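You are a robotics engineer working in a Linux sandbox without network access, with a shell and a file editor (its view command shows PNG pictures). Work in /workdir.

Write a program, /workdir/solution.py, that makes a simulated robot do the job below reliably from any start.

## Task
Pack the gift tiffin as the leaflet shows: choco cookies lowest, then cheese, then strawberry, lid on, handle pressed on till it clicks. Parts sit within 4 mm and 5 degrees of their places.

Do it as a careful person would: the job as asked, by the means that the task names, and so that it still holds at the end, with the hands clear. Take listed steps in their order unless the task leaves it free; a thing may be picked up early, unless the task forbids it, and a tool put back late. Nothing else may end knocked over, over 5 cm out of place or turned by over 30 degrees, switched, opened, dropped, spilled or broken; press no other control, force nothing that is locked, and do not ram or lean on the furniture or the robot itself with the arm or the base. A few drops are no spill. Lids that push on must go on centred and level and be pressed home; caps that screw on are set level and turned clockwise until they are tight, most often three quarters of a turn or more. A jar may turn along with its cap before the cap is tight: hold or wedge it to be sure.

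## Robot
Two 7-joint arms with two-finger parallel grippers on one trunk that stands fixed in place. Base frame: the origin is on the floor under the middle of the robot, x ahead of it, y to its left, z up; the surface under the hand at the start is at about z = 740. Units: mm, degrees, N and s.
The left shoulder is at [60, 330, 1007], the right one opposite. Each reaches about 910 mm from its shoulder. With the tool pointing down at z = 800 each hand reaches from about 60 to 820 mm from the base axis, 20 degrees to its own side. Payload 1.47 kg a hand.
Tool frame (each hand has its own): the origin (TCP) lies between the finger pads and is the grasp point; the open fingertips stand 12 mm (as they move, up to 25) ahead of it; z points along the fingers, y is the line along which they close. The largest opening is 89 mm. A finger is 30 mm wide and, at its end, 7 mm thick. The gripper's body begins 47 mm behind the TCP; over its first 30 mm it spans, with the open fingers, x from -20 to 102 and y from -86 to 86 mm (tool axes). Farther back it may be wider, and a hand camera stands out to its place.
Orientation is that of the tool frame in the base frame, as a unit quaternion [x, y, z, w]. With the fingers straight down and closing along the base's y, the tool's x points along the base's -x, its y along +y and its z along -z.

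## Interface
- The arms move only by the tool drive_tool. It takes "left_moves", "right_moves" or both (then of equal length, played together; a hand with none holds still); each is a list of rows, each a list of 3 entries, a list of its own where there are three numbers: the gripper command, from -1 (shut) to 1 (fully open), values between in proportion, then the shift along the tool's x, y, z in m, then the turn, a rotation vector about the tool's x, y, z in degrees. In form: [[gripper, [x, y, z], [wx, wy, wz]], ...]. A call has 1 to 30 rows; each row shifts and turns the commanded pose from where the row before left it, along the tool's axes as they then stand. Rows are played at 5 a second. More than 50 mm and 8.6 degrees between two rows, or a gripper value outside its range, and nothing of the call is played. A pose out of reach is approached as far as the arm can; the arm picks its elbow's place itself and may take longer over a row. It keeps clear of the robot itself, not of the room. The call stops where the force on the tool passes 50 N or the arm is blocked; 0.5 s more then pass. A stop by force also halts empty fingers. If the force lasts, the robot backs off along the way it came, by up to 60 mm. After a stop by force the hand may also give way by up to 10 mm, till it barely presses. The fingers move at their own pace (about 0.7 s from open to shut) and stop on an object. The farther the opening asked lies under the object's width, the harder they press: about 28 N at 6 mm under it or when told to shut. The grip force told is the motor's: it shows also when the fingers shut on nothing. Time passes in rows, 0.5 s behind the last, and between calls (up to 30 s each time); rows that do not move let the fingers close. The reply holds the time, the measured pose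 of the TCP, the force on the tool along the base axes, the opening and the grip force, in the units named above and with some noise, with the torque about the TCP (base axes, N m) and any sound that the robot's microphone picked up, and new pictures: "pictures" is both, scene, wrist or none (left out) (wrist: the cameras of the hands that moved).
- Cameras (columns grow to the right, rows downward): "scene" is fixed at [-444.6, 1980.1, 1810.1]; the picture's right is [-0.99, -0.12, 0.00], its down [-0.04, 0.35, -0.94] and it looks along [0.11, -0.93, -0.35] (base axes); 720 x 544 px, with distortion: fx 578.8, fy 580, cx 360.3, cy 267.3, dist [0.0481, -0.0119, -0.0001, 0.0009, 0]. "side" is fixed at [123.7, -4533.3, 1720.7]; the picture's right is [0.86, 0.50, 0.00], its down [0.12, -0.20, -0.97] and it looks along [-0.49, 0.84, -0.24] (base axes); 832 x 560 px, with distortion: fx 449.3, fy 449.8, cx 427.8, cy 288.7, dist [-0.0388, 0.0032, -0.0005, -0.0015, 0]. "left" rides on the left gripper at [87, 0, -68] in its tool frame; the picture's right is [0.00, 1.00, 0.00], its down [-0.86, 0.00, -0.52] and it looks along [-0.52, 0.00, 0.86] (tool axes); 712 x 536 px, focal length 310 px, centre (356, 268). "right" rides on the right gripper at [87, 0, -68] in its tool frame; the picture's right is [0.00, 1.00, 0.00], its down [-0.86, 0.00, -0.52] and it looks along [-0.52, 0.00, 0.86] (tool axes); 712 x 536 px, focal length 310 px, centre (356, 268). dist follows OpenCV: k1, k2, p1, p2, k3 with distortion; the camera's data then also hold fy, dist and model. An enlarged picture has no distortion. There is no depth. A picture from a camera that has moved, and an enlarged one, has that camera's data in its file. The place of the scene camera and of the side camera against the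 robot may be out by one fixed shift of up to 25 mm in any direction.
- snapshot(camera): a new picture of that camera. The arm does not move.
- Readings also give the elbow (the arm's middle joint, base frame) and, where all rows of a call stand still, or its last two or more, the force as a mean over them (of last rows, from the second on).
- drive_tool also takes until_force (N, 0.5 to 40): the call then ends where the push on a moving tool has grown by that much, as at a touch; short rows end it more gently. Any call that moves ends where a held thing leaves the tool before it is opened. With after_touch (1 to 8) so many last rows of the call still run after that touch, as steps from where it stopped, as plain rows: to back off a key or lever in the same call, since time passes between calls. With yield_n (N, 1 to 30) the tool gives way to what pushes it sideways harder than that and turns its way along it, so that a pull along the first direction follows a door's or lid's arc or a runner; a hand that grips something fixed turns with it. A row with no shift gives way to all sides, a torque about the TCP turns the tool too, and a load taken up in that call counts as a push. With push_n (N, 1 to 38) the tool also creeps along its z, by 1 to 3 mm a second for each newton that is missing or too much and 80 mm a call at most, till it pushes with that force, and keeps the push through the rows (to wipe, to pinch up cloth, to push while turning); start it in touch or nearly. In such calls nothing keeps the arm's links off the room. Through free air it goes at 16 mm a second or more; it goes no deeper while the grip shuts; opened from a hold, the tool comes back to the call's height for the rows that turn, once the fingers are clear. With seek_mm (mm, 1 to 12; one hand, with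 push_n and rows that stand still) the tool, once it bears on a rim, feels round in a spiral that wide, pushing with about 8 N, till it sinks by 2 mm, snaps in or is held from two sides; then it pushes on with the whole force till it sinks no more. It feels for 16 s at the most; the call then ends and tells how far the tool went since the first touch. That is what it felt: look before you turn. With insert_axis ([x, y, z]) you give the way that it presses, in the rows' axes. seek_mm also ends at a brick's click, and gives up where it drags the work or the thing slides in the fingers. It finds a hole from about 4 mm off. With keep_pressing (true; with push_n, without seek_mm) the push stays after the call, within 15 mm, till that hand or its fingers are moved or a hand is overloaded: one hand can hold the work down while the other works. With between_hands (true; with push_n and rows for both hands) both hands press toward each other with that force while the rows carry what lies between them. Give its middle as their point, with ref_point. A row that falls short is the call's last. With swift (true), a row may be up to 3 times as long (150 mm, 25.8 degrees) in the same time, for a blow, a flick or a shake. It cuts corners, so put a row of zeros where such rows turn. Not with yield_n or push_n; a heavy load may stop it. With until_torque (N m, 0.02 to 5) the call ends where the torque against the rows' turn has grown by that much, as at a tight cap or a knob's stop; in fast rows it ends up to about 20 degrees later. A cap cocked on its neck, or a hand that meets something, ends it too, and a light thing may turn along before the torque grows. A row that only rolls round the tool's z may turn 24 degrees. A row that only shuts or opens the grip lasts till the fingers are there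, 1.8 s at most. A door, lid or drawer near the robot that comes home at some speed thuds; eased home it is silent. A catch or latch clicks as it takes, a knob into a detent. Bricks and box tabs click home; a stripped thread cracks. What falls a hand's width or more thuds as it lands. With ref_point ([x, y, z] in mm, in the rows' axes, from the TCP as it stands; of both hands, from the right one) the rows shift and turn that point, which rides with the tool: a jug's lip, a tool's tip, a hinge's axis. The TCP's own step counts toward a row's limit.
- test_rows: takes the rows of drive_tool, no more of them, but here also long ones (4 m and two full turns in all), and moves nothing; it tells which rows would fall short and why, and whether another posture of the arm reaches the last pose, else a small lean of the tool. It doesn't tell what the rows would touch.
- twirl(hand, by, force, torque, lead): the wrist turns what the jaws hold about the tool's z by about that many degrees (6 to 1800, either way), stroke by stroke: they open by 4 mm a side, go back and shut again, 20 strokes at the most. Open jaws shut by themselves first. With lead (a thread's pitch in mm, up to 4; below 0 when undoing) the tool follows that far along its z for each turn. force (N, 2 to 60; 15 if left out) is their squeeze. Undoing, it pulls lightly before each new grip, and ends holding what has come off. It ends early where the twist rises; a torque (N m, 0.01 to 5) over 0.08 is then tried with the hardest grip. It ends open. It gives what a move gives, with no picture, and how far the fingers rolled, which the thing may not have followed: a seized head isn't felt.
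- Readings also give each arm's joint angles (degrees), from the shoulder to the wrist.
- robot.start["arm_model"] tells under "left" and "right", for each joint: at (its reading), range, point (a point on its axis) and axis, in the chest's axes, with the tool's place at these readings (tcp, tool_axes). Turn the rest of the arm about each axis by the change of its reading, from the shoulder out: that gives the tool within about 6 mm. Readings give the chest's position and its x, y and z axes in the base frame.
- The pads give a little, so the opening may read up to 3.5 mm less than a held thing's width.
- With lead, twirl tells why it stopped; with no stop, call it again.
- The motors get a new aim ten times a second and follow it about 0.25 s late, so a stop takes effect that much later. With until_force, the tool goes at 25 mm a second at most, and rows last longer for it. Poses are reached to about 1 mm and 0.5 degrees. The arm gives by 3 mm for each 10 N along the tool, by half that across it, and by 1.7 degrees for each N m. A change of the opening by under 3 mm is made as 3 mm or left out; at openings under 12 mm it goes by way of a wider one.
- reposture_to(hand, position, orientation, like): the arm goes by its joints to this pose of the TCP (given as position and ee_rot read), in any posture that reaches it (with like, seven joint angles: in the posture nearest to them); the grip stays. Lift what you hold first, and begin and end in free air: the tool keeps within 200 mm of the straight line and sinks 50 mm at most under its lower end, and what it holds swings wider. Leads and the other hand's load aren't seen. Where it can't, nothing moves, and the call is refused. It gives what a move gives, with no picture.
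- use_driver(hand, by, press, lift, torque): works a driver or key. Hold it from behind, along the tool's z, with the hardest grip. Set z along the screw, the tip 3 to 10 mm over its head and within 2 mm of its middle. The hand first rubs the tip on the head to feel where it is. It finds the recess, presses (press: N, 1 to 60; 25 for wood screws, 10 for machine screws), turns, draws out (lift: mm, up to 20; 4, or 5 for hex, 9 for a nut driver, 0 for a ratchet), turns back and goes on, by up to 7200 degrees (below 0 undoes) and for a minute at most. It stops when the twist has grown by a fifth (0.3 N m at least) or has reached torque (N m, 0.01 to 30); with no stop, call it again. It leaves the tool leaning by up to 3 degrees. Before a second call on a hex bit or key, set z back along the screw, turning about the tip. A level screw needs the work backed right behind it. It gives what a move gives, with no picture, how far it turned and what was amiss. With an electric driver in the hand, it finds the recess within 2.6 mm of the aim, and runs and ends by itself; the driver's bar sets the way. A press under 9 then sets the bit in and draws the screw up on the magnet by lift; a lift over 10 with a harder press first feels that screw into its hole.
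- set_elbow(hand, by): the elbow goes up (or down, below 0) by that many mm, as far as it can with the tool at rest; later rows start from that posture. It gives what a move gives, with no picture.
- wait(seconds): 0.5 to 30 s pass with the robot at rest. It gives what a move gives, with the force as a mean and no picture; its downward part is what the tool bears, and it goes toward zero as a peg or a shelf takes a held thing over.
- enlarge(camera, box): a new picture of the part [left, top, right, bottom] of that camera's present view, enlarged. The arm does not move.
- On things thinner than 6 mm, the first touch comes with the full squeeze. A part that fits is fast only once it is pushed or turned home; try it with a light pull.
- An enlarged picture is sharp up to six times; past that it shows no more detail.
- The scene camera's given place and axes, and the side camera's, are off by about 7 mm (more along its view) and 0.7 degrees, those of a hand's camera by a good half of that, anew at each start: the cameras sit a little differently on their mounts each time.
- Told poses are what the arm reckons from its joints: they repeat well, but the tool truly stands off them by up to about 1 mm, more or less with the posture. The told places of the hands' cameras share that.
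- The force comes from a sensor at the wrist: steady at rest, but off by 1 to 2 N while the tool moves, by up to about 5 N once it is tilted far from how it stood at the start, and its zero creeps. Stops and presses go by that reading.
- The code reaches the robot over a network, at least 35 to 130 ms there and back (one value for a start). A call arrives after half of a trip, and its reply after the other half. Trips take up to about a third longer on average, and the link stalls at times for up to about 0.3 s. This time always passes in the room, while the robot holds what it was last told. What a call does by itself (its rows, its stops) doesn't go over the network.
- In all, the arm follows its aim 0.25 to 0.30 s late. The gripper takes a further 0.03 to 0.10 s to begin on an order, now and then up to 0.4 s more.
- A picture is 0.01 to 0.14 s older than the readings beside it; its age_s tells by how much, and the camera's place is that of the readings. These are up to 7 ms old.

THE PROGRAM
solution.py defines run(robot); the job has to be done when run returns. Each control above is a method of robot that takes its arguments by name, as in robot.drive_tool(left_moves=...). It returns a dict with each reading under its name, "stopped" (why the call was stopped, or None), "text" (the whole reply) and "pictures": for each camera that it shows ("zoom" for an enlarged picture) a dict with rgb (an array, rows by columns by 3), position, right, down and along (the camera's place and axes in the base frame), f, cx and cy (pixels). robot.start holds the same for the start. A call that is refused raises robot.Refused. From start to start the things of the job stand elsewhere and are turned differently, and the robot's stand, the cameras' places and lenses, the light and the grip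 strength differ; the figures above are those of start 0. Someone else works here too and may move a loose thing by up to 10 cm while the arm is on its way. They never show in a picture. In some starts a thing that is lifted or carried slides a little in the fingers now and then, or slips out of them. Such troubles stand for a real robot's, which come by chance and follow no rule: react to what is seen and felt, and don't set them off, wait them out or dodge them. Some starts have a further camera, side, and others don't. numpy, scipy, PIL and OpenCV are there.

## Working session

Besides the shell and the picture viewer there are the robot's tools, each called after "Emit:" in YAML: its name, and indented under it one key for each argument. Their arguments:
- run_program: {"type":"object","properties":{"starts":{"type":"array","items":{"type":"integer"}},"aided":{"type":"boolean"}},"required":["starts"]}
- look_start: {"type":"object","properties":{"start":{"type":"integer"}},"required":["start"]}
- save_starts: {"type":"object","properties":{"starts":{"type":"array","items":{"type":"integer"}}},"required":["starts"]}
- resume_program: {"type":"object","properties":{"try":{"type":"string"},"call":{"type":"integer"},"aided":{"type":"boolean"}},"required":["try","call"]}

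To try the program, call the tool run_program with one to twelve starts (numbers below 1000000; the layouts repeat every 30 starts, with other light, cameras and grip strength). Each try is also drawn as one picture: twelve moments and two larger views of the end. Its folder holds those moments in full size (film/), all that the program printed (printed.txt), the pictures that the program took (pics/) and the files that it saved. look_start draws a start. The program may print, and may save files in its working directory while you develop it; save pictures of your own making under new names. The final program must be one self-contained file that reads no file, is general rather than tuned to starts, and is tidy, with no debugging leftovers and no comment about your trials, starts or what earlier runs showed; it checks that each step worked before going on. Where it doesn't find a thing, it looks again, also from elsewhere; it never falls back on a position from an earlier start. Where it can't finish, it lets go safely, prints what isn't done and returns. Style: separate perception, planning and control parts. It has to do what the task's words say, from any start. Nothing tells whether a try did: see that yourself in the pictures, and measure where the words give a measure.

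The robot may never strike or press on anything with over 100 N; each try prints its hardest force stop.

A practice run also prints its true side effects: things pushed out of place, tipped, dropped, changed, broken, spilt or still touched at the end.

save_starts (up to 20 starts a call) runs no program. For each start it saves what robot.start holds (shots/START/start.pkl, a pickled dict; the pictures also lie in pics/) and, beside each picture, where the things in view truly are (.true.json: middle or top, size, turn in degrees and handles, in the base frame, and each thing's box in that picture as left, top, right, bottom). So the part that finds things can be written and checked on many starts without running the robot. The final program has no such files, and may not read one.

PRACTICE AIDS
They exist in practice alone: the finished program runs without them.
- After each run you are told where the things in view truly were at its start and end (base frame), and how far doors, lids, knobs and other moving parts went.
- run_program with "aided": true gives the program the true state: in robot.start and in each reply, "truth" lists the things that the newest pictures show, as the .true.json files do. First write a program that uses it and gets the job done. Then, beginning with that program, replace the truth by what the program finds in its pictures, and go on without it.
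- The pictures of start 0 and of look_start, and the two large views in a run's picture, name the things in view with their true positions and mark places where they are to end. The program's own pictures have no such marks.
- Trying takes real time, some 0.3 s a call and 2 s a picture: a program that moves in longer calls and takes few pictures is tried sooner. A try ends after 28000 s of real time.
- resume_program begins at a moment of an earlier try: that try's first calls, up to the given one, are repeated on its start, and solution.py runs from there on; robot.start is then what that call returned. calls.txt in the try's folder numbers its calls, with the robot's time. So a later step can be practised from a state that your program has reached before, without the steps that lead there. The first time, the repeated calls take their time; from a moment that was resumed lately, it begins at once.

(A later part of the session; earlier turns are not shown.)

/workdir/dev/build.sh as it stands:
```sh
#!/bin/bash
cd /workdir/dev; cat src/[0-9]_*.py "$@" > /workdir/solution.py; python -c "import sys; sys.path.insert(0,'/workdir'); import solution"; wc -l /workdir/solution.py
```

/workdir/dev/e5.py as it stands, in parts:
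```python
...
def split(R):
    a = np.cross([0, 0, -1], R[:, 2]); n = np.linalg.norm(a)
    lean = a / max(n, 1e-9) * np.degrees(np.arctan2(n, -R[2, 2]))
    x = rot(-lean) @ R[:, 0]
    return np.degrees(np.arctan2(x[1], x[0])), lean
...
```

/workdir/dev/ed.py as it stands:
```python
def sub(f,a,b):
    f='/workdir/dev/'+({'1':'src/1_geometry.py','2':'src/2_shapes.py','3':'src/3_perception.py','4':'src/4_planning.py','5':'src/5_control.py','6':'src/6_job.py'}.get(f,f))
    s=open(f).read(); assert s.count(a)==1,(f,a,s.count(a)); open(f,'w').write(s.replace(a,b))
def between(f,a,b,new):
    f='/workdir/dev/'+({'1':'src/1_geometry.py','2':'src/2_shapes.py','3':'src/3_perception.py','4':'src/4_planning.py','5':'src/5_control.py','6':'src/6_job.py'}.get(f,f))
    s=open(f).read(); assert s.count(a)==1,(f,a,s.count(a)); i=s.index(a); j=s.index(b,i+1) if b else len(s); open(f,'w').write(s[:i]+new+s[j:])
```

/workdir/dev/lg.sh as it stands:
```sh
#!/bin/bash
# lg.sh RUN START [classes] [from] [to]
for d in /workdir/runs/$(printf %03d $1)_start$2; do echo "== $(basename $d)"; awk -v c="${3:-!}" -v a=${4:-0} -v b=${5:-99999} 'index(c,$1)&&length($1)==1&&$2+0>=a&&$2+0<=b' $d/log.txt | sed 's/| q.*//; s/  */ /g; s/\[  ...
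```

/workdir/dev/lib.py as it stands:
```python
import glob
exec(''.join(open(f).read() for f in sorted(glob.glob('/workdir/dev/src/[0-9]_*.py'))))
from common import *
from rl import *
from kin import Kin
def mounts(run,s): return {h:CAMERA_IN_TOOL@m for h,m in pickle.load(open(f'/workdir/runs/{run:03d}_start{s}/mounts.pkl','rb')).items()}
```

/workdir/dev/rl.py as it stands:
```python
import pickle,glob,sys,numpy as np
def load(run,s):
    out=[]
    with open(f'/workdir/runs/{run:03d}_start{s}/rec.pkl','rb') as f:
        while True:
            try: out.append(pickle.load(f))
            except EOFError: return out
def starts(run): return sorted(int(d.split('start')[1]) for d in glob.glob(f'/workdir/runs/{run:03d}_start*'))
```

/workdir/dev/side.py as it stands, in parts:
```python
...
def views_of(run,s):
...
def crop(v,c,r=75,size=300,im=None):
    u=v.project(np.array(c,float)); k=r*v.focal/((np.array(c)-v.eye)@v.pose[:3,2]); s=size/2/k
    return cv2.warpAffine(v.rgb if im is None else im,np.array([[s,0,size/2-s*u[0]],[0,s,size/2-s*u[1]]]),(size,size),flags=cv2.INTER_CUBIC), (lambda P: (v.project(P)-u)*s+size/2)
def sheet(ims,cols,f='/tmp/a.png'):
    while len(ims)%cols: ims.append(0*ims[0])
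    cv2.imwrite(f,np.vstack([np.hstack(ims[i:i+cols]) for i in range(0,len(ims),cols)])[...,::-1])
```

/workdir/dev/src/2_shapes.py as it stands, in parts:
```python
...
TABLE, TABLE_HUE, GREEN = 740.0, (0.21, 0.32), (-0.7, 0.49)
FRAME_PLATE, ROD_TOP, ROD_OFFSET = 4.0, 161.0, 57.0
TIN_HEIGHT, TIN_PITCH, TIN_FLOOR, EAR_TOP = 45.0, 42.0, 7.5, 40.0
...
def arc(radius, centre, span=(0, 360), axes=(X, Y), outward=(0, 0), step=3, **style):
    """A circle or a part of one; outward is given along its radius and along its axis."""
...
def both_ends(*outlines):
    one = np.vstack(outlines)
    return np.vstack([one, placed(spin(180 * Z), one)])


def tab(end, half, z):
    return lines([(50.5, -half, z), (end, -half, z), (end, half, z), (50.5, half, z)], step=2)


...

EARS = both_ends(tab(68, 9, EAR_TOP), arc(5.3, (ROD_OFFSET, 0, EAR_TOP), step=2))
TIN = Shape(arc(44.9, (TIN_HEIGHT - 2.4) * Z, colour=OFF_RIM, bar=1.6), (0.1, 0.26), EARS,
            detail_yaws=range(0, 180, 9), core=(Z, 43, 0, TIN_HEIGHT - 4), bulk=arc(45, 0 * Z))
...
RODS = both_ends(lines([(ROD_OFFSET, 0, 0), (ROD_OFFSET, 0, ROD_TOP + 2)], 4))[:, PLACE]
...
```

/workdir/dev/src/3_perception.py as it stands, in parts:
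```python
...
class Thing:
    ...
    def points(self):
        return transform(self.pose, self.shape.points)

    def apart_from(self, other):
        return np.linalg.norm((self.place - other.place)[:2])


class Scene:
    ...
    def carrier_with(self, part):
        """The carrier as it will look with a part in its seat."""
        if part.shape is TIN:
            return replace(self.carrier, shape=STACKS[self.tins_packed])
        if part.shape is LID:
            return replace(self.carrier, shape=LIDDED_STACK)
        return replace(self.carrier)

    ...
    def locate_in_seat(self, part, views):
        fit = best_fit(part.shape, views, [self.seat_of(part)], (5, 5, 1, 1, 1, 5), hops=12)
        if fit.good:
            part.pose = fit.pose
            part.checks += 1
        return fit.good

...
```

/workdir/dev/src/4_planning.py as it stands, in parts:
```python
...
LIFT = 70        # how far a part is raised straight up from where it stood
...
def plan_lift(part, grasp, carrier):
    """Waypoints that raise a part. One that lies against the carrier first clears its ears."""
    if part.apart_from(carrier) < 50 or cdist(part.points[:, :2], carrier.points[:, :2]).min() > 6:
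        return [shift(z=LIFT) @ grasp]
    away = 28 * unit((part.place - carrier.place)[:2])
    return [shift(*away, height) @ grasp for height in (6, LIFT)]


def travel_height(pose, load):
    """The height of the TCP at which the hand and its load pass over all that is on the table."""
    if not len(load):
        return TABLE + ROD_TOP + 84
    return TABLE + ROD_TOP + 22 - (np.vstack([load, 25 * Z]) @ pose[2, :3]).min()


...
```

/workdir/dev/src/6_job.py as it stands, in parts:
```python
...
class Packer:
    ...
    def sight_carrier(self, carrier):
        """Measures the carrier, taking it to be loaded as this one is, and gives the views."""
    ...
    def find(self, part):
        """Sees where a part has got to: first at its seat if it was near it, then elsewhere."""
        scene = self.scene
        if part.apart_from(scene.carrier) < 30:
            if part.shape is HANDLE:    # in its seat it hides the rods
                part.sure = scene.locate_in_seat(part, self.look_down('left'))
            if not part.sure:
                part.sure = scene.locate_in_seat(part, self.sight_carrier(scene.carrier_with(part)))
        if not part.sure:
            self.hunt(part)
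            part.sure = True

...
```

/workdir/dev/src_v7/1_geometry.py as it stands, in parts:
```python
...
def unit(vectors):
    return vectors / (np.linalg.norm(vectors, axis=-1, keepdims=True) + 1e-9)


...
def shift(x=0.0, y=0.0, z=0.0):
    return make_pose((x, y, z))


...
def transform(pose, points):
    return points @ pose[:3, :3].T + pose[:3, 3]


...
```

```bash
cd /workdir/dev; grep -h FORCED /workdir/runs/039_start{14,15,19,21}/log.txt | cut -c1-150; ./lg.sh 39 14 '!>+.' 140 175 | grep -v 'fit_toppled' | cut -c1-160 | head -44
```

```text
! FORCED tin 2 [ 9.6 -1.4] [('tin', [349.0, 177.0, 847.0], 17), ('g han', [324.0, -302.0, 748.0], 88)]
! FORCED tin 2 [24.9 -1.7] [('tin', [498.0, 36.0, 788.0], 50), ('g han', [709.0, -192.0, 754.0], 97)]
! FORCED lid 3 [ 10.3 -33.1] [('g han', [709.0, -192.0, 754.0], 97)]
! FORCED handle 3 [0. 0.] [('g han', [423.0, -73.0, 817.0], 96)]
! FORCED lid 3 [ 9.8 -1.7] [('lid', [283.0, 249.0, 888.0], 8), ('g han', [477.0, 13.0, 756.0], 108)]
! FORCED handle 3 [ -7.5 -80.8] [('g han', [233.0, 213.0, 748.0], 88)]
! FORCED tin 2 [0. 0.] [('tin', [612.0, 97.0, 853.0], 6), ('g han', [321.0, 5.0, 748.0], 88)]
! FORCED lid 3 [-22.3  10.1] [('lid', [602.0, 96.0, 894.0], 22), ('g han', [321.0, 5.0, 748.0], 88)]
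== 039_start14
. 140 t309 drive l n4 [355.2 131.7 985.5] e [-0.4 0.2 0.5] 0.2 F [0. -0.1 -0.3] w 16.1 0.0 
. 141 t311 drive l n8 [410.2 183.2 1047.6] e [-0.2 0.4 -0.1] 0.2 F [0. -0.3 0.1] w 16.1 0.0 
. 143 t316 drive l n22 [367. 60.9 1047.7] e [-0.1 0.2 -0.] 0.1 F [0.1 0.1 -0.2] w 16.1 0.3 
. 144 t317 drive l n3 [366.7 61. 1059.5] e [-0.4 0.2 -0.5] 0.1 F [0.3 -0.1 -0.1] w 16.1 0.1 
+ 145 t319 repos l n0 [367.6 60.6 1059.8] e [0.6 -0.2 -0.] 0.3 F [0.2 -0.2 0.1] w 16.1 0.0 
. 146 t320 drive l n3 [366.7 61.3 1048.3] e [-0.4 0.5 0.6] 0.3 F [0.4 -0.3 0.1] w 16.1 0.1 
+ 147 fit measure_rods 2 0.90 0.90 vis 1.00 hue 0.16 moved [-0.1 0.2 0.] ERR [-0.3 0.1 0.5] yaw -0.0 tilt 0.0/0
+ 147 best locate_in_seat enamel tin 0.26 0.51 vis 1.00 hue 0.06 moved [2.4 0.7 0.2] tilt 1.8 ERR [2.9 0.1 41.7] yaw -0.8 tilt 1.8/0
! 147 hunt tin
. 148 t326 drive l n21 [366.8 97.4 1047.2] e [-0.7 -0.1 -0.] 0.3 F [0.4 -0.5 -0.4] w 88.7 0.1 
. 150 t327 drive l n5 [362.5 199.6 1048.2] e [-0.3 0.3 1.] 0.2 F [-0.1 -0.8 -0.8] w 88.7 0.0 
! 151 locate tin False locate_lost
+ 151 best fit_details enamel tin 0.76 0.75 vis 1.00 hue 0.00 moved [0.1 0.6 0.3] tilt 1.9 ERR [0.3 -0.6 -0.5] yaw 0.3 tilt 1.9/0
+ 151 best fit_details enamel tin 0.91 0.84 vis 1.00 hue 0.02 moved [-0. -0. -0.] tilt 17.2 ERR [-0.6 -0.6 0.2] yaw -0.0 tilt 17.2/17
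+ 151 best fit_details enamel tin 0.81 0.81 vis 0.17 hue inf moved [-15.3 -2.4 2.9] tilt 24.2 ERR [-210.6 106.7 12.3] yaw 61.5 tilt 24.2/17
! 151 locate tin True locate_lost [353.5 172.2 825.7] moved 115 ERR [-0.6 -0.6 0.2] yaw -0.0 tilt 17.2/17
> 151 pick tin left
. 152 t343 drive l n6 [348.4 223.8 985.3] e [0.5 0.9 0.3] 0.3 F [0.1 -0.1 -0.1] w 88.7 0.0 
+ 153 fit follow enamel tin 0.95 0.82 vis 1.00 hue 0.02 moved [-0.1 0.3 -0.] ERR [-0.7 -0.2 0.2] yaw -0.1 tilt 17.2/17
. 154 t348 drive l n11 [336.7 232.2 901.7] e [-0.9 0.5 -0.3] 0.3 F [0.3 -0.1 -0.4] w 25.7 0.0 
+ 155 fit follow enamel tin 0.96 0.78 vis 0.87 hue 0.03 moved [-0.1 -0.3 -0.] ERR [-0.9 -0.6 0.2] yaw 0.2 tilt 17.2/17
. 156 t352 drive l n18 [347.6 223.2 859.2] e [0.1 0.3 0.2] 0.3 F [0.1 -0.4 -0.3] w 25.7 0.0 
. 157 t354 drive l n4 [347.6 223.2 859.3] e [0.1 0.3 0.3] 0.3 F [0. -0.2 -0.3] w 5.3 26.3 
. 158 t356 drive l n11 [328.9 245.6 929.1] e [-0.9 1. 0.1] 0.3 F [0.3 -0.1 -6.5] w 5.6 27.3 
! 159 held enamel tin 0.72 0.86 vis 0.65 hue 0.04 slid [0.5 0. 2.5] [0.3 -5.6 2.3] ERR [-1.1 -0.3 -1.1] yaw -1.3 tilt 12.5/11
. 159 locate lid False refresh
> 159 seat
. 160 t360 drive l n12 [400.8 54. 1049.7] e [-0.5 0. 2.] 1.2 F [0.1 0. -0.8] w 5.3 26.6 
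. 162 t365 drive l n24 [392.7 184.3 1048.5] e [0.7 0.1 0.8] 0.5 F [0.2 0. -0.8] w 5.3 27.1 
! 163 fit measure_rods 2 0.10 0.10 vis 1.00 hue 0.12 moved [-0.1 -0. -0.] ERR [-63.4 94.1 -11.5] yaw -84.2 tilt 0.0/19
+ 163 fit follow frame 0.07 0.20 vis 1.00 hue 0.15 moved [-0.1 -0.4 -0.] ERR [-63.5 93.7 -11.5] yaw -83.1 tilt 0.0/19
! 163 locate carrier False follow
! 163 hunt carrier
. 164 t370 drive l n15 [365.8 88.8 1047.7] e [0. 0.3 0.5] 0.6 F [0.4 -0.4 -1.7] w 5.3 27.2 
. 166 t372 drive l n6 [361. 190.8 1047.4] e [0. 0.2 0.2] 0.3 F [0.1 -0.6 -2.1] w 5.3 26.6 
! 167 locate carrier False locate_lost
. 168 t374 drive l n4 [393.2 208.7 1047.3] e [0.2 0.2 0.1] 0.4 F [-0.2 -0.6 -1.7] w 5.3 26.4 
. 170 t376 drive l n6 [390.5 307.6 1047.2] e [-0.2 -0.1 -0.] 0.3 F [-0.3 -0.8 -1.6] w 5.3 26.8 
! 171 locate carrier False locate_lost
. 172 t379 drive l n11 [380.1 559.9 1100.3] e [0.1 -0.1 0.3] 0.1 F [0.3 -0.2 -0.8] w 5.3 27.3 
. 173 t383 drive r n18 [391.5 -263. 1046.4] e [0.1 -0.2 -0.8] 0.3 F [-0.6 -0.9 -0.7] w 88.7 0.0 
. 174 t385 drive r n3 [391.8 -263.2 1060.2] e [0.3 -0.3 0.2] 0.1 F [-0.6 -0.9 -0.5] w 88.7 0.0 
+ 175 t386 repos r n0 [391.4 -263. 1060.1] e [-0.2 -0. 0.] 0.2 F [-0.8 -0.8 -0.6] w 88.7 0.1 
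```

```bash
cd /workdir/dev; python - <<'E'
from ed import *
between('4','def plan_lift(','def travel_height(','''def plan_lift(part, grasp, carrier):
    """Waypoints that raise a part. One that lies against the carrier first clears its ears."""
    holes = transform(part.pose, np.outer((1, -1), ROD_OFFSET * X) + EAR_TOP * Z)
    threaded = part.shape is TIN and cdist(holes, transform(carrier.pose, RODS)).min() < 7
    against = cdist(part.points[:, :2], carrier.points[:, :2]).min() < 6
    if threaded or not against or part.points[:, 2].min() > TABLE + 15:
        return [shift(z=LIFT) @ grasp]
    away = 28 * unit((part.place - carrier.place)[:2]) * (part.apart_from(carrier) > 50)
    return [shift(*away, height) @ grasp for height in (6, LIFT)]


''')
E
./lg.sh 39 21 '!>+' 225 262 | cut -c1-160 | head -14; ./lg.sh 39 19 '!>+' 355 410 | cut -c1-160 | head -34
```

```text
== 039_start21
+ 228 held lid 0.99 0.92 vis 0.78 hue 0.16 slid [1.5 0. -1.3] [-0. -0.2 0.] ERR [1. -0.9 1.3] yaw 0.0 tilt 0.5/0
> 228 seat
+ 231 t517 wait l n0 [588.9 104.5 964.6] e [-0. -0. 0.2] 0.1 F [0.4 0. 0.1] w 34.4 0.1 
! 233 TROUBLE x
> 233 recover lid
+ 234 t518 wait l n0 [588.9 104.5 964.6] e [-0. -0. 0.2] 0.1 F [0.4 0. 0.1] w 34.4 0.1 
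! 239 fit measure_rods 2 0.62 0.62 vis 1.00 hue 0.07 moved [-1.3 2.4 -0.] ERR [-0.7 1.3 0.5] yaw -2.0 tilt 0.0/0
+ 239 fit follow frame 0.47 0.56 vis 1.00 hue 0.15 moved [-0.1 0.6 -0.] ERR [0.5 -0.5 0.5] yaw -0.4 tilt 0.0/0
! 239 locate carrier False follow
! 239 hunt carrier
! 243 locate carrier False locate_lost
! 247 locate carrier False locate_lost
! 252 locate carrier False locate_lost
== 039_start19
+ 356 t780 repos l n0 [379.7 560.1 1100.] e [0. 0. 0.2] 0.3 F [0.2 0.1 0.3] w 34.3 0.0 
+ 359 fit follow carrying 0.77 0.79 vis 1.00 hue 0.06 moved [-0.2 -0. -0.1] ERR [-0.2 -0.7 1.] yaw -0.6 tilt 106.6/108
+ 361 fit follow carrying 0.68 0.81 vis 1.00 hue 0.02 moved [0.2 0.1 -0.6] ERR [0. -0.8 0.3] yaw -1.0 tilt 106.4/108
+ 365 held carrying 0.96 0.86 vis 0.42 hue 0.27 slid [-1. 0.2 0.1] [0.3 1.1 -0.6] ERR [0.4 -0.6 -1.2] yaw -0.2 tilt 106.2/108
> 365 hand_over
+ 368 held carrying 0.93 0.87 vis 0.42 hue 0.26 slid [0.3 -0. 0.2] [-0.1 -0.2 0.] ERR [-0.2 0.3 -1.2] yaw 0.1 tilt 66.1/67
> 375 seat
! 377 t834 drive l n4 [307. 173.4 1002.8] e [-0.2 -0.2 0.4] 0.1 F [0.2 0. -0.1] w 30.5 0.1 heard: thud 
+ 378 t837 wait l n0 [307. 173.4 1002.8] e [-0.2 -0.2 0.3] 0.1 F [0.1 0.2 -0.1] w 30.5 0.1 
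! 380 TROUBLE x
> 380 recover handle
+ 381 t838 wait l n0 [307. 173.4 1002.8] e [-0.2 -0.2 0.3] 0.1 F [0.2 0.2 -0.3] w 30.5 0.1 
! 381 hunt handle
! 385 locate handle True locate_lost [211.6 198.2 744.8] moved 266 ERR [-1.4 -0.8 -5.6] yaw 1.6 tilt 84.5/88
> 385 pick handle left
+ 387 fit follow carrying 0.90 0.62 vis 1.00 hue 0.06 moved [1. 1.1 0.1] ERR [-0.1 -0.2 -5.3] yaw 0.2 tilt 84.8/88
+ 389 fit follow carrying 0.95 0.71 vis 1.00 hue 0.05 moved [0.2 0.2 -0.2] ERR [0.1 0.1 -5.5] yaw 0.4 tilt 85.0/88
! 391 TROUBLE the fingers missed the handle
> 391 recover handle
+ 392 t864 wait l n0 [239.3 161.3 777.2] e [1.5 -1.8 3.5] 0.2 F [-0.9 -1.2 11.3] w 0.0 22.2 
! 394 hunt handle
! 398 locate carrier True refresh [286.6 244.9 740.] moved 8 ERR [-2.4 0.9 0.5] yaw 0.3 tilt 0.0/0
! 398 locate handle False locate_lost
! 402 locate handle False locate_lost
! 407 locate handle False locate_lost
```

```bash
cd /workdir/dev; python - <<'E'
from side import *
ims=[]
V=views_of(39,19)
ims+=[crop(V[k],(233,213,748),100,300)[0] for k in (383,385,387,389)]
ks=[k for k in V if k>392][:4]; print(ks)
ims+=[crop(V[k],(244,219,748),100,300)[0] for k in ks]
V=views_of(39,15); ks=sorted(V)[-14:-10]; print(ks)
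ims+=[crop(V[k],(423,-73,817),100,300)[0] for k in ks]
sheet(ims,4)
E
./lg.sh 39 19 '!>+.' 388 392 | cut -c1-160 
```

```text
[396, 398, 400, 402]
[332, 334, 336, 338]
== 039_start19
. 388 t857 drive l n21 [243.6 153.8 816.1] e [-0.3 0.6 -0.1] 0.2 F [0.1 0.2 -0.3] w 30.0 0.0 
+ 389 fit follow carrying 0.95 0.71 vis 1.00 hue 0.05 moved [0.2 0.2 -0.2] ERR [0.1 0.1 -5.5] yaw 0.4 tilt 85.0/88
. 390 t861 drive l n18 [237.2 164.3 772.5] e [0. 0.5 0.3] 0.1 F [-0.1 0.2 -0.4] w 30.0 0.1 
. 391 t863 drive l n4 [239.3 161.3 777.2] e [2.1 -2.5 5.] 0.3 F [-0.7 -0.9 11.1] w 0.0 22.5 
! 391 TROUBLE the fingers missed the handle
> 391 recover handle
+ 392 t864 wait l n0 [239.3 161.3 777.2] e [1.5 -1.8 3.5] 0.2 F [-0.9 -1.2 11.3] w 0.0 22.2 
```

View /tmp/a.png

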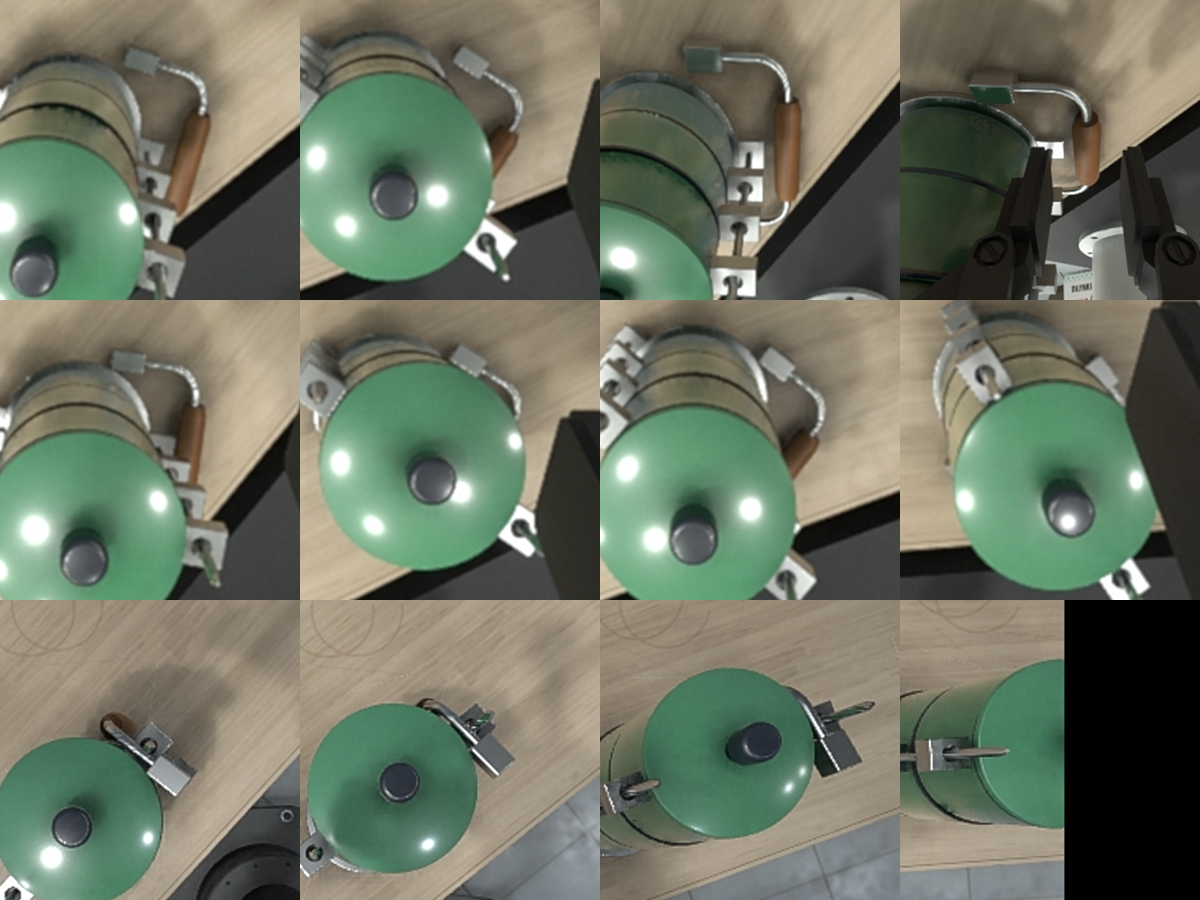

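```bash
cd /workdir/dev; python - <<'E'
from ed import *
between('4','def plan_lift(','def travel_height(','''def plan_lift(part, grasp, carrier):
    """Waypoints that raise a part. One that lies against the carrier first clears its ears."""
    holes, points = transform(part.pose, EAR_HOLES), part.points
    threaded = part.shape is TIN and cdist(holes, transform(carrier.pose, RODS)).min() < 7
    beside = part.apart_from(carrier) > 50 and points[:, 2].min() < TABLE + 15 and not threaded
    if beside and cdist(points[:, :2], carrier.points[:, :2]).min() < 6:
        away = 28 * unit((part.place - carrier.place)[:2])
        return [shift(*away, height) @ grasp for height in (6, LIFT)]
    return [shift(z=LIFT) @ grasp]


''')
sub('2',"EARS = both_ends(tab(68, 9, EAR_TOP), arc(5.3, (ROD_OFFSET, 0, EAR_TOP), step=2))\n","EAR_HOLES = np.array([(ROD_OFFSET, 0, EAR_TOP), (-ROD_OFFSET, 0, EAR_TOP)])\nEARS = both_ends(tab(68, 9, EAR_TOP), arc(5.3, EAR_HOLES[0], step=2))\n")
sub('6',"""            if not part.sure:
                part.sure = scene.locate_in_seat(part, self.sight_carrier(scene.carrier_with(part)))
""","""            if not part.sure:
                with suppress(Trouble):    # a part that lies askew on the carrier may hide it
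                    views = self.sight_carrier(scene.carrier_with(part))
                    part.sure = scene.locate_in_seat(part, views)
""")
E
./build.sh inj5.py rec.py; awk 'length>100' src/*.py
```

```text
2026 /workdir/solution.py
```

Emit:
run_program:
  starts: [14,21,22,23,24,25]
  aided: true

```text
start 14: the program ran to its end; ended at 692 s after 252 calls; force stops 0; side effects: tiffin tin3 is still touched; picture: runs/040_start14/film.png
truly, at the start (base frame, mm): tiffin carrier frame middle [397.0, 119.0, 820.0], turned 86.0 degrees; enamel tin middle [336.0, 282.0, 762.0], turned 85.0 degrees; choco cookie stack middle [292.0, 116.0, 754.0], turned 85.0 degrees; enamel tin middle [513.0, 306.0, 762.0], turned -117.0 degrees; cheese cookie stack middle [258.0, -65.0, 754.0], turned 10.0 degrees; enamel tin middle [418.0, 558.0, 762.0], turned 27.0 degrees; strawberry cookie stack middle [539.0, 63.0, 754.0], turned 11.0 degrees; enamel lid middle [420.0, -40.0, 756.0], turned 90.0 degrees; carrying handle middle [324.0, -302.0, 748.0], turned -174.0 degrees; handle rest middle [470.0, -200.0, 752.0], turned -90.0 degrees; tiffin leaflet middle [718.0, 65.0, 873.0], turned -94.0 degrees
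truly, at the end (base frame, mm): tiffin carrier frame middle [397.0, 119.0, 820.0], turned 86.0 degrees; enamel tin middle [398.0, 119.0, 767.0], turned 86.0 degrees; choco cookie stack middle [397.0, 120.0, 766.0], turned 14.0 degrees; enamel tin middle [396.0, 119.0, 809.0], turned 86.0 degrees; cheese cookie stack middle [396.0, 120.0, 808.0], turned 12.0 degrees; enamel tin middle [383.0, 559.0, 1046.0], turned 31.0 degrees; strawberry cookie stack middle [539.0, 63.0, 754.0], turned 11.0 degrees; enamel lid middle [420.0, -40.0, 756.0], turned 90.0 degrees; carrying handle middle [324.0, -302.0, 748.0], turned -174.0 degrees
Trying again with the tin: x
Trying again with the tin: the tin had moved
Trying again with the tin: the tin had moved
Trying again with the tin: the tin had moved
Trying again with the tin: there is no free spot for the tin
Trying again with the tin: there is no free spot for the tin
Trying again with the tin: there is no free spot for the tin
Not packed: tin, strawberry cookies, lid, handle. Reason: there is no free spot for the tin
cpu 252

start 21: the program ran to its end; ended at 510 s after 182 calls; force stops 0; side effects: none; picture: runs/040_start21/film.png
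truly, at the start (base frame, mm): tiffin carrier frame middle [611.0, 94.0, 820.0], turned 1.0 degrees; enamel tin middle [498.0, 260.0, 762.0], turned -40.0 degrees; choco cookie stack middle [639.0, -64.0, 754.0], turned 170.0 degrees; enamel tin middle [469.0, 429.0, 762.0], turned 169.0 degrees; cheese cookie stack middle [521.0, -68.0, 754.0], turned -172.0 degrees; enamel tin middle [447.0, 619.0, 762.0], turned 97.0 degrees; strawberry cookie stack middle [393.0, -129.0, 754.0], turned 74.0 degrees; enamel lid middle [420.0, -335.0, 756.0], turned -179.0 degrees; carrying handle middle [321.0, 5.0, 748.0], turned -108.0 degrees; handle rest middle [570.0, -200.0, 752.0], turned -90.0 degrees
truly, at the end (base frame, mm): tiffin carrier frame middle [609.0, 95.0, 820.0], turned 0.0 degrees; enamel tin middle [609.0, 95.0, 767.0], turned 0.0 degrees; choco cookie stack middle [610.0, 94.0, 766.0], turned -137.0 degrees; enamel tin middle [610.0, 95.0, 809.0], turned 179.0 degrees; cheese cookie stack middle [609.0, 95.0, 808.0], turned -168.0 degrees; enamel tin middle [597.0, 300.0, 762.0], turned -19.0 degrees; strawberry cookie stack middle [393.0, -129.0, 754.0], turned 74.0 degrees; enamel lid middle [420.0, -335.0, 756.0], turned -179.0 degrees; carrying handle middle [321.0, 5.0, 748.0], turned -108.0 degrees
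Trying again with the tin: stopped in row 5 (left hand): the held thing left the tool; the commanded pose is now the measured one
Trying again with the tin: x
Not packed: tin, strawberry cookies, lid, handle. Reason: lost
cpu 174

start 22: the program ran to its end; ended at 853 s after 382 calls; force stops 0; side effects: none; picture: runs/040_start22/film.png
truly, at the start (base frame, mm): tiffin carrier frame middle [530.0, 66.0, 820.0], turned -133.0 degrees; enamel tin middle [413.0, 350.0, 762.0], turned -137.0 degrees; choco cookie stack middle [344.0, -133.0, 754.0], turned -59.0 degrees; enamel tin middle [332.0, 145.0, 762.0], turned 36.0 degrees; cheese cookie stack middle [383.0, -261.0, 754.0], turned -177.0 degrees; enamel tin middle [606.0, 290.0, 762.0], turned 106.0 degrees; strawberry cookie stack middle [374.0, -344.0, 754.0], turned -174.0 degrees; enamel lid middle [528.0, -92.0, 756.0], turned 18.0 degrees; carrying handle middle [611.0, -237.0, 759.0], turned 12.0 degrees; handle rest middle [637.0, -277.0, 752.0], turned -94.0 degrees; tiffin leaflet middle [838.0, 21.0, 873.0], turned -98.0 degrees
truly, at the end (base frame, mm): tiffin carrier frame middle [533.0, 67.0, 820.0], turned -133.0 degrees; enamel tin middle [533.0, 67.0, 851.0], turned -132.0 degrees; choco cookie stack middle [533.0, 68.0, 766.0], turned 23.0 degrees; enamel tin middle [534.0, 68.0, 767.0], turned 48.0 degrees; cheese cookie stack middle [535.0, 68.0, 808.0], turned -95.0 degrees; enamel tin middle [534.0, 67.0, 809.0], turned -133.0 degrees; strawberry cookie stack middle [533.0, 68.0, 850.0], turned -132.0 degrees; enamel lid middle [532.0, 67.0, 884.0], turned 26.0 degrees; carrying handle middle [533.0, 67.0, 921.0], turned 47.0 degrees
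Trying again with the tin: the tin had moved
Trying again with the tin: x
Trying again with the lid: x
Trying again with the handle: x
The tiffin is packed and its handle has clicked.
cpu 64

start 23: the program ran to its end; ended at 732 s after 325 calls; force stops 0; side effects: none; picture: runs/040_start23/film.png
truly, at the start (base frame, mm): tiffin carrier frame middle [442.0, 240.0, 820.0], turned -10.0 degrees; enamel tin middle [469.0, 433.0, 762.0], turned 65.0 degrees; choco cookie stack middle [578.0, 88.0, 754.0], turned 177.0 degrees; enamel tin middle [637.0, 553.0, 762.0], turned -91.0 degrees; cheese cookie stack middle [340.0, 1.0, 754.0], turned 1.0 degrees; enamel tin middle [451.0, 630.0, 762.0], turned 141.0 degrees; strawberry cookie stack middle [625.0, 371.0, 754.0], turned -152.0 degrees; enamel lid middle [617.0, 235.0, 756.0], turned 114.0 degrees; carrying handle middle [462.0, -2.0, 748.0], turned -174.0 degrees; handle rest middle [570.0, -50.0, 752.0], turned -90.0 degrees
truly, at the end (base frame, mm): tiffin carrier frame middle [442.0, 240.0, 820.0], turned -10.0 degrees; enamel tin middle [442.0, 240.0, 767.0], turned -10.0 degrees; choco cookie stack middle [442.0, 240.0, 766.0], turned -150.0 degrees; enamel tin middle [443.0, 240.0, 809.0], turned 170.0 degrees; cheese cookie stack middle [442.0, 242.0, 808.0], turned -4.0 degrees; enamel tin middle [443.0, 240.0, 851.0], turned 170.0 degrees; strawberry cookie stack middle [442.0, 240.0, 850.0], turned 145.0 degrees; enamel lid middle [443.0, 239.0, 884.0], turned 139.0 degrees; carrying handle middle [442.0, 240.0, 921.0], turned 170.0 degrees
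Trying again with the tin: the tin had moved
Trying again with the tin: x
Trying again with the lid: x
Trying again with the handle: x
The tiffin is packed and its handle has clicked.
cpu 66

start 24: the program ran to its end; ended at 411 s after 177 calls; force stops 0; side effects: tiffin tin3 is still touched; picture: runs/040_start24/film.png
truly, at the start (base frame, mm): tiffin carrier frame middle [499.0, 57.0, 820.0], turned 164.0 degrees; enamel tin middle [480.0, 313.0, 762.0], turned 160.0 degrees; choco cookie stack middle [441.0, -334.0, 754.0], turned 18.0 degrees; enamel tin middle [415.0, 537.0, 762.0], turned -106.0 degrees; cheese cookie stack middle [367.0, 23.0, 754.0], turned -109.0 degrees; enamel tin middle [613.0, 623.0, 762.0], turned -131.0 degrees; strawberry cookie stack middle [512.0, -177.0, 754.0], turned -159.0 degrees; enamel lid middle [664.0, 106.0, 756.0], turned -88.0 degrees; carrying handle middle [700.0, -108.0, 754.0], turned 172.0 degrees; handle rest middle [633.0, -208.0, 752.0], turned -107.0 degrees; tiffin leaflet middle [854.0, 162.0, 873.0], turned -91.0 degrees
truly, at the end (base frame, mm): tiffin carrier frame middle [498.0, 53.0, 820.0], turned 165.0 degrees; enamel tin middle [498.0, 53.0, 767.0], turned 166.0 degrees; choco cookie stack middle [499.0, 53.0, 766.0], turned 30.0 degrees; enamel tin middle [498.0, 52.0, 809.0], turned 165.0 degrees; cheese cookie stack middle [497.0, 53.0, 808.0], turned -40.0 degrees; enamel tin middle [362.0, 599.0, 1073.0], turned -105.0 degrees; strawberry cookie stack middle [512.0, -177.0, 754.0], turned -159.0 degrees; enamel lid middle [664.0, 106.0, 756.0], turned -88.0 degrees; carrying handle middle [700.0, -108.0, 754.0], turned 172.0 degrees
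Trying again with the tin: x
Trying again with the tin: the fingers did not get down around the tin
Trying again with the tin: there is no free spot for the tin
Trying again with the tin: there is no free spot for the tin
Trying again with the tin: there is no free spot for the tin
Not packed: tin, strawberry cookies, lid, handle. Reason: there is no free spot for the tin
cpu 38

start 25: the program ran to its end; ended at 891 s after 423 calls; force stops 0; side effects: none; picture: runs/040_start25/film.png
truly, at the start (base frame, mm): tiffin carrier frame middle [574.0, 254.0, 820.0], turned -180.0 degrees; enamel tin middle [462.0, 429.0, 762.0], turned 13.0 degrees; choco cookie stack middle [474.0, -69.0, 754.0], turned 160.0 degrees; enamel tin middle [627.0, 404.0, 762.0], turned 102.0 degrees; cheese cookie stack middle [396.0, 36.0, 754.0], turned -53.0 degrees; enamel tin middle [541.0, 684.0, 762.0], turned -176.0 degrees; strawberry cookie stack middle [419.0, 233.0, 754.0], turned 61.0 degrees; enamel lid middle [573.0, 87.0, 756.0], turned 163.0 degrees; carrying handle middle [703.0, -142.0, 760.0], turned -27.0 degrees; handle rest middle [685.0, -115.0, 752.0], turned -104.0 degrees
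truly, at the end (base frame, mm): tiffin carrier frame middle [575.0, 253.0, 820.0], turned -180.0 degrees; enamel tin middle [575.0, 254.0, 809.0], turned 0.0 degrees; choco cookie stack middle [575.0, 255.0, 766.0], turned 172.0 degrees; enamel tin middle [576.0, 254.0, 767.0], turned -180.0 degrees; cheese cookie stack middle [575.0, 254.0, 808.0], turned -49.0 degrees; enamel tin middle [575.0, 252.0, 853.0], turned -180.0 degrees; strawberry cookie stack middle [575.0, 254.0, 851.0], turned 2.0 degrees; enamel lid middle [574.0, 254.0, 886.0], turned 170.0 degrees; carrying handle middle [575.0, 253.0, 921.0], turned 0.0 degrees
Trying again with the tin: x
Trying again with the lid: x
Trying again with the handle: x
The tiffin is packed and its handle has clicked.
cpu 47
```

```bash
cd /workdir/dev; grep -h FORCED /workdir/runs/040_start{14,21,24,25}/log.txt | cut -c1-110; ./lg.sh 40 14 '!>+' 140 260 | grep -v 'fit_toppled\|fit_details\|repos\|False' | cut -c1-150 | tail -24;  ./lg.sh 40 24 '!>+' 140 260 | grep -v 'fit_toppled\|fit_details\|repos\|False' | cut -c1-150 | head -18
```

```text
! FORCED tin 2 [ 4.8 -0.7] [('tin', [466.0, 62.0, 786.0], 91), ('g han', [324.0, -302.0, 748.0], 88)]
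! FORCED tin 2 [ 22.  -48.2] [('tin', [597.0, 300.0, 762.0], 180), ('g han', [321.0, 5.0, 748.0], 88)]
! FORCED tin 2 [  4.9 -28.9] [('tin', [502.0, 137.0, 790.0], 67), ('g han', [700.0, -108.0, 754.0], 102)]
! FORCED tin 2 [-0.  0.] [('g han', [703.0, -142.0, 760.0], 80)]
! FORCED lid 3 [ -0.6 -38.7] [('g han', [703.0, -142.0, 760.0], 80)]
! FORCED handle 3 [ -5.9 -13.4] [('g han', [578.0, 140.0, 750.0], 90)]
! 242 held enamel tin 0.73 0.43 vis 0.65 hue 0.07 slid [6.1 0.3 2.8] [-6.6 -6.9 -1.9] ERR [-1.7 0.4 0.9] yaw 0.0 tilt 7.6/91
! 242 lay_down left
! 242 TROUBLE there is no free spot for the tin
> 242 recover tin
+ 243 t675 wait l n0 [465.7 62.9 908.8] e [-0.2 0.5 0.2] 0.2 F [0.6 0.2 -1.] w 45.9 28.1 
! 244 lay_down left
! 244 TROUBLE there is no free spot for the tin
> 244 recover tin
+ 245 t680 wait l n0 [466.3 63.3 1025.4] e [0.3 0.6 0.1] 0.1 F [0.5 0.2 -1.] w 45.9 27.7 
! 245 lay_down left
! 245 TROUBLE there is no free spot for the tin
> 245 recover tin
+ 246 t681 wait l n0 [466.3 63.3 1025.5] e [0.3 0.6 0.2] 0.1 F [0.4 0.3 -1.] w 45.9 28.0 
! 246 lay_down left
! 246 TROUBLE there is no free spot for the tin
> 246 recover tin
+ 247 t682 wait l n0 [466.3 63.3 1025.5] e [0.3 0.6 0.2] 0.1 F [0.4 0.2 -0.9] w 45.9 28.0 
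! 247 lay_down left
! 247 TROUBLE there is no free spot for the tin
! 247 lay_down left
! 247 TROUBLE there is no free spot for the tin
! 247 lay_down left
! 247 TROUBLE there is no free spot for the tin
! 251 TROUBLE the robot refused a call: it found no way there; nothing moved
== 040_start24
+ 140 t325 wait l n0 [514.9 126.9 964.4] e [0.3 -0.1 -0.4] 0.1 F [-0.9 -0.4 0.1] w 15.9 0.1 
+ 145 fit measure_rods 2 0.91 0.91 vis 1.00 hue 0.25 moved [-0. -0.2 0.] ERR [-0.3 -0.9 0.5] yaw -0.8 tilt 0.0/0
+ 145 best locate_in_seat enamel tin 0.73 0.75 vis 1.00 hue 0.01 moved [1.5 0.2 -38.1] tilt 3.4 ERR [0. 0.6 3.4] yaw -0.5 tilt 3.4/0
> 145 pick tin left
+ 147 fit follow enamel tin 0.80 0.83 vis 1.00 hue 0.03 moved [0.6 0.4 -0.] ERR [0.6 0.9 3.4] yaw -0.1 tilt 3.4/0
+ 149 fit follow enamel tin 0.57 0.90 vis 0.87 hue 0.06 moved [0.5 -0.1 -0.] ERR [1.1 0.8 3.4] yaw 0.4 tilt 3.4/0
+ 150 t347 drive l n18 [510.4 96.7 856.9] e [-0.3 -0.3 22.5] 0.1 F [-0.5 -0.6 0.9] w 26.0 0.1 TOUCH 
! 150 TROUBLE the fingers did not get down around the tin
> 150 recover tin
+ 151 t348 wait l n0 [510.4 96.8 857.] e [-0. 0.1 0.1] 0.1 F [-0.7 -0.4 0.9] w 26.0 0.0 
+ 156 fit measure_rods 2 0.93 0.93 vis 1.00 hue 0.21 moved [0.2 0. 0.] ERR [-0.2 -0.9 0.5] yaw -0.7 tilt 0.0/0
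+ 156 best locate_in_seat enamel tin 0.40 0.48 vis 1.00 hue 0.03 moved [0.1 7.9 -23.1] tilt 8.2 ERR [-1.4 6.1 18.2] yaw -0.5 tilt 8.2/0
! 156 hunt tin
! 160 locate tin True locate_lost [503.7 155.4 747.7] moved 107 ERR [-0.2 0.2 -0.1] yaw 0.0 tilt 23.5/67
> 160 pick tin left
+ 162 fit follow enamel tin 0.89 0.72 vis 0.88 hue 0.00 moved [0.1 -0.2 -0.] ERR [0.2 0.3 0.4] yaw 0.5 tilt 66.6/67
+ 164 fit follow enamel tin 0.79 0.77 vis 0.90 hue 0.02 moved [-0.2 0.4 -0.] ERR [-0. 0.7 0.4] yaw 0.3 tilt 66.6/67
```

```bash
cd /workdir/dev; cat replay.py regress.py; ./lg.sh 40 24 '!>+' 165 172 | cut -c1-150; ./lg.sh 40 25 '!>+' 130 260 | grep 'in_seat\|push\|TROUBLE' | cut -c1-150
```

```text
"""replay.py RUN SRC: replays recorded runs through a source version and dumps the inputs of measure_held / measure_rods."""
import sys, glob, pickle, os
os.environ['OMP_NUM_THREADS']='1'; os.environ['OPENBLAS_NUM_THREADS']='1'
RUN, SRC = int(sys.argv[1]), sys.argv[2]
exec(''.join(open(f).read() for f in sorted(glob.glob(f'/workdir/dev/{SRC}/[0-9]_*.py'))))
from rl import load, starts
NAMES={TIN:'TIN',LID:'LID',HANDLE:'HANDLE',FRAME:'FRAME',LIDDED_STACK:'LIDDED_STACK',**{s:f'STACKS[{i}]' for i,s in enumerate(STACKS)},**{v:f'COOKIES["{k}"]' for k,v in COOKIES.items()}}
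class Fake:
    class Refused(Exception): pass
    def __init__(s,R): s.R,s.n,s.start,s.truth=R,0,R[0][2],R[0][2].get('truth')
    def __getattr__(s,name):
        def call(**k):
            s.n+=1; n,a,r=s.R[s.n]; assert n==name,(s.n,n,name)
            if isinstance(r,str): raise s.Refused(r)
            if r.get('truth'): s.truth=r['truth']+[t for t in s.truth if t['name'] not in [u['name'] for u in r['truth']]]
            return r
        return call
_mh,_mr=measure_held,measure_rods
def pack(v): 
    d=dict(v.__dict__); d['colours']=d['colours'].astype(np.float16); return d
def measure_held(shape,views,expected):
    f=_mh(shape,views,expected); OUT.append(('held',F.n,NAMES[shape],[pack(v) for v in views],expected,f.pose,f.score,F.truth)); 
    for d in OUT[-1][3]: d['open']=d['open'].copy()
    return f
def measure_rods(shape,views,pose):
    f=_mr(shape,views,pose); who=sys._getframe(1).f_code.co_name
    if who!='<genexpr>': OUT.append(('rods',F.n,NAMES[shape],[pack(v) for v in views],pose,f.pose,f.score,F.truth))
    return f
def one(s):
    global F,OUT
    cv2.setNumThreads(1)
    F,OUT=Fake(load(RUN,s)),[]
    try: run(F)
    except (AssertionError,IndexError) as e: print(s,'diverged',e)
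    os.makedirs('/tmp/cases',exist_ok=True)
    pickle.dump(OUT,open(f'/tmp/cases/{RUN}_{s}.pkl','wb')); return s,len(OUT)
from multiprocessing import Pool
with Pool(4) as p: print(p.map(one,starts(RUN),1))
"""regress.py RUN [starts]: replays recorded runs through solution sources and compares the calls."""
import sys, glob, os, io, contextlib
os.environ['OMP_NUM_THREADS']='1'; os.environ['OPENBLAS_NUM_THREADS']='1'
RUN = int(sys.argv[1])
exec(''.join(open(f).read() for f in sorted(glob.glob('/workdir/dev/src/[0-9]_*.py'))))
from rl import load, starts
def flat(x):
    if isinstance(x,dict): return [v for k in sorted(x) for v in flat(x[k])]
    if isinstance(x,(list,tuple)): return [v for y in x for v in flat(y)]
    return [] if isinstance(x,str) else [float(x)]
class Fake:
    class Refused(Exception): pass
    def __init__(s,R): s.R,s.n,s.start,s.worst=R,0,R[0][2],0
    def __getattr__(s,name):
        def call(**k):
            s.n+=1; n,a,r=s.R[s.n]
            if n!=name or len(flat(a))!=len(flat(k)): raise SystemExit(f'diverged at {s.n} {n} {name}')
            s.worst=max([s.worst,*np.abs(np.subtract(flat(a),flat(k)))])
            if isinstance(r,str): raise s.Refused(r)
            return r
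        return call
def one(s):
    cv2.setNumThreads(1); F=Fake(load(RUN,s)); o=io.StringIO(); e=''
    try:
        with contextlib.redirect_stdout(o): run(F)
    except SystemExit as x: e=str(x)
    return f'{s}: {F.n}/{len(F.R)-1} worst {F.worst:.4f} {e} {o.getvalue().splitlines()[-1][:20] if o.getvalue() else ""}'
from multiprocessing import Pool
with Pool(2,maxtasksperchild=1) as p: print(*p.map(one,list(map(int,sys.argv[2:])) or starts(RUN),1),sep='\n')
== 040_start24
! 168 held enamel tin 0.66 0.76 vis 0.46 hue 0.03 slid [-0.7 0. 15.8] [-0.1 5.5 2.7] ERR [-4.4 -6.2 -14.1] yaw 10.5 tilt 72.4/61
! 168 locate carrier True refresh [496.7 50.8 740.] moved 6 ERR [-1.3 -2.2 0.5] yaw -0.0 tilt 0.0/0
! 168 lay_down left
! 170 held enamel tin 0.69 0.71 vis 0.51 hue 0.25 slid [1.7 -0. 4.2] [0. 7.4 -0.4] ERR [-10.2 1.5 -16.1] yaw 11.5 tilt 7.3/11
! 170 TROUBLE there is no free spot for the tin
> 170 recover tin
+ 171 t399 wait l n0 [496.5 192.8 867.4] e [0.1 -0.2 0.1] 0.1 F [-1.1 -0.3 -0.1] w 6.4 27.7 
! 172 lay_down left
! 172 TROUBLE there is no free spot for the tin
> 172 recover tin
! 130 TROUBLE x
+ 136 best locate_in_seat enamel tin 0.90 0.87 vis 1.00 hue 0.02 moved [-0.5 -2.5 4.] tilt 2.8 ERR [2.1 0.3 1.4] yaw 0.2 tilt 2.8/3
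+ 160 best locate_in_seat strawberry 0.89 0.85 vis 0.72 hue 0.03 moved [0.2 0.3 2.3] tilt 1.6 ERR [1.1 0.8 0.8] yaw 0.0 tilt 1.6/3
! 173 TROUBLE x
+ 225 best locate_in_seat lid 0.96 0.94 vis 1.00 hue 0.09 moved [-1.2 -0.8 4.3] tilt 2.7 ERR [1.4 0.8 1.7] yaw 0.0 tilt 2.7/3
```

```bash
cd /workdir/dev; grep -h 'fit follow enamel tin' /workdir/runs/0{36,37,39,40}_start*/log.txt | grep -E '/(7[0-9]|8[0-9]|9[0-9])$' | sed 's/  */ /g' | cut -c1-130; cat /workdir/runs/0{2[2-8],3[3-9],40}_start*/log.txt | grep 'best locate_in_seat' | python -c "
import sys,re,collections,numpy as np
D=collections.defaultdict(list)
for l in sys.stdin:
    m=re.search(r'seat (\w+).*? ([\d.]+) ([\d.]+) vis.*moved \[([^\]]*)\] tilt ([\d.]+)',l)
    v=[float(x) for x in m.group(4).split()]
    if float(m.group(2))>0.6 and abs(v[2])<8: D[m.group(1)].append((np.hypot(v[0],v[1]),v[2],float(m.group(5))))
np.set_printoptions(precision=1,suppress=True)
for n,v in D.items():
    v=np.array(v); print(n,len(v),*[np.percentile(v[:,k],(1,50,90,97,100)) for k in range(3)])"
```

```text
+ 191 fit follow enamel tin 0.69 0.71 vis 1.00 hue 0.02 moved [-1. 1.6 0. ] ERR [-1.6 1. -2.5] yaw 0.0 tilt 16.4/75
+ 194 fit follow enamel tin 0.42 0.49 vis 1.00 hue 0.21 moved [-3.5 1.9 0. ] ERR [-5.2 3. -2.5] yaw 0.0 tilt 16.4/75
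+ 202 fit follow enamel tin 0.64 0.66 vis 1.00 hue 0.03 moved [-0.8 0.6 -0. ] ERR [-1.1 0.2 0.4] yaw 0.0 tilt 16.1/75
+ 205 fit follow enamel tin 0.53 0.41 vis 1.00 hue 0.12 moved [-1.4 0.7 0. ] ERR [-0.3 3.3 -3.3] yaw 0.0 tilt 11.3/75
+ 221 fit follow enamel tin 0.74 0.60 vis 1.00 hue 0.14 moved [-0.6 0.1 0. ] ERR [-0.5 0.2 -1.5] yaw 0.0 tilt 2.4/90
+ 223 fit follow enamel tin 0.71 0.55 vis 1.00 hue 0.03 moved [-1. 1.3 0. ] ERR [-1.5 1.5 -1.5] yaw 0.0 tilt 2.4/90
+ 49 fit follow enamel tin 0.70 0.67 vis 1.00 hue 0.23 moved [-0.9 -2. 0. ] ERR [-1.6 -2.1 -4.5] yaw 0.0 tilt 1.0/91
+ 51 fit follow enamel tin 0.66 0.58 vis 1.00 hue 0.19 moved [-1.1 -2. -0. ] ERR [-2.7 -4. -4.5] yaw 0.0 tilt 1.0/91
+ 157 fit follow enamel tin 0.76 0.51 vis 1.00 hue 0.20 moved [1.9 0.6 0. ] ERR [1.2 0.3 0.7] yaw 0.0 tilt 1.6/91
+ 160 fit follow enamel tin 0.48 0.40 vis 1.00 hue 0.06 moved [-3.2 0.8 -0. ] ERR [-5.1 -2.5 -6. ] yaw 0.0 tilt 5.2/91
+ 172 fit follow enamel tin 0.76 0.52 vis 1.00 hue 0.18 moved [1.8 0.6 0. ] ERR [ 1.4 -0. 0.5] yaw 0.0 tilt 1.1/91
+ 174 fit follow enamel tin 0.52 0.38 vis 1.00 hue 0.09 moved [-0.7 0.9 -0. ] ERR [-3. 1.1 -5.6] yaw 0.0 tilt 1.0/91
+ 182 fit follow enamel tin 0.70 0.35 vis 1.00 hue 0.14 moved [-2. -0. -0.] ERR [-2.3 2.4 1.5] yaw 0.0 tilt 2.9/91
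+ 192 fit follow enamel tin 0.70 0.49 vis 1.00 hue 0.18 moved [0.2 0.2 0. ] ERR [ 0.6 -0.2 -0.6] yaw 0.0 tilt 1.2/91
+ 219 fit follow enamel tin 0.77 0.51 vis 1.00 hue 0.18 moved [0.3 0. 0. ] ERR [ 1.1 -0. 0.4] yaw 0.0 tilt 1.9/91
+ 222 fit follow enamel tin 0.43 0.40 vis 1.00 hue 0.05 moved [-3.3 0.6 -0. ] ERR [-5.3 -2.6 -6.4] yaw 0.0 tilt 4.9/91
+ 234 fit follow enamel tin 0.80 0.49 vis 1.00 hue 0.17 moved [ 0.9 0.2 -0. ] ERR [ 0.9 -0.4 0.6] yaw 0.0 tilt 11.0/91
+ 237 fit follow enamel tin 0.60 0.32 vis 1.00 hue 0.06 moved [-0.3 0.1 -0. ] ERR [-2.6 4.7 2. ] yaw 0.0 tilt 6.9/91
enamel 222 [0.1 0.8 1.2 1.4 4.1] [-1.9  0.8  2.   2.6  4.7] [0.  0.3 0.7 1.  5.6]
choco 77 [0.1 0.9 1.6 2.1 2.2] [-2.9 -0.4  0.8  1.4  2.4] [0.1 1.1 1.9 3.  3.2]
cheese 75 [0.1 0.9 1.7 2.1 2.3] [-1.9  0.6  1.6  2.3  2.9] [0.1 1.1 1.9 2.4 2.7]
strawberry 68 [0.2 0.9 1.9 2.3 2.6] [-1.8  0.1  1.2  2.   2.3] [0.1 1.3 2.3 3.1 3.2]
lid 75 [0.2 0.9 2.3 6.8 7.5] [-1.5  1.2  3.9  4.9  5.3] [0.1 0.3 2.7 7.  7.5]
carrying 85 [0.1 0.4 2.7 3.  3.4] [-4.4 -0.3  0.8  1.3  2.1] [0.  0.2 0.5 0.5 1. ]
```

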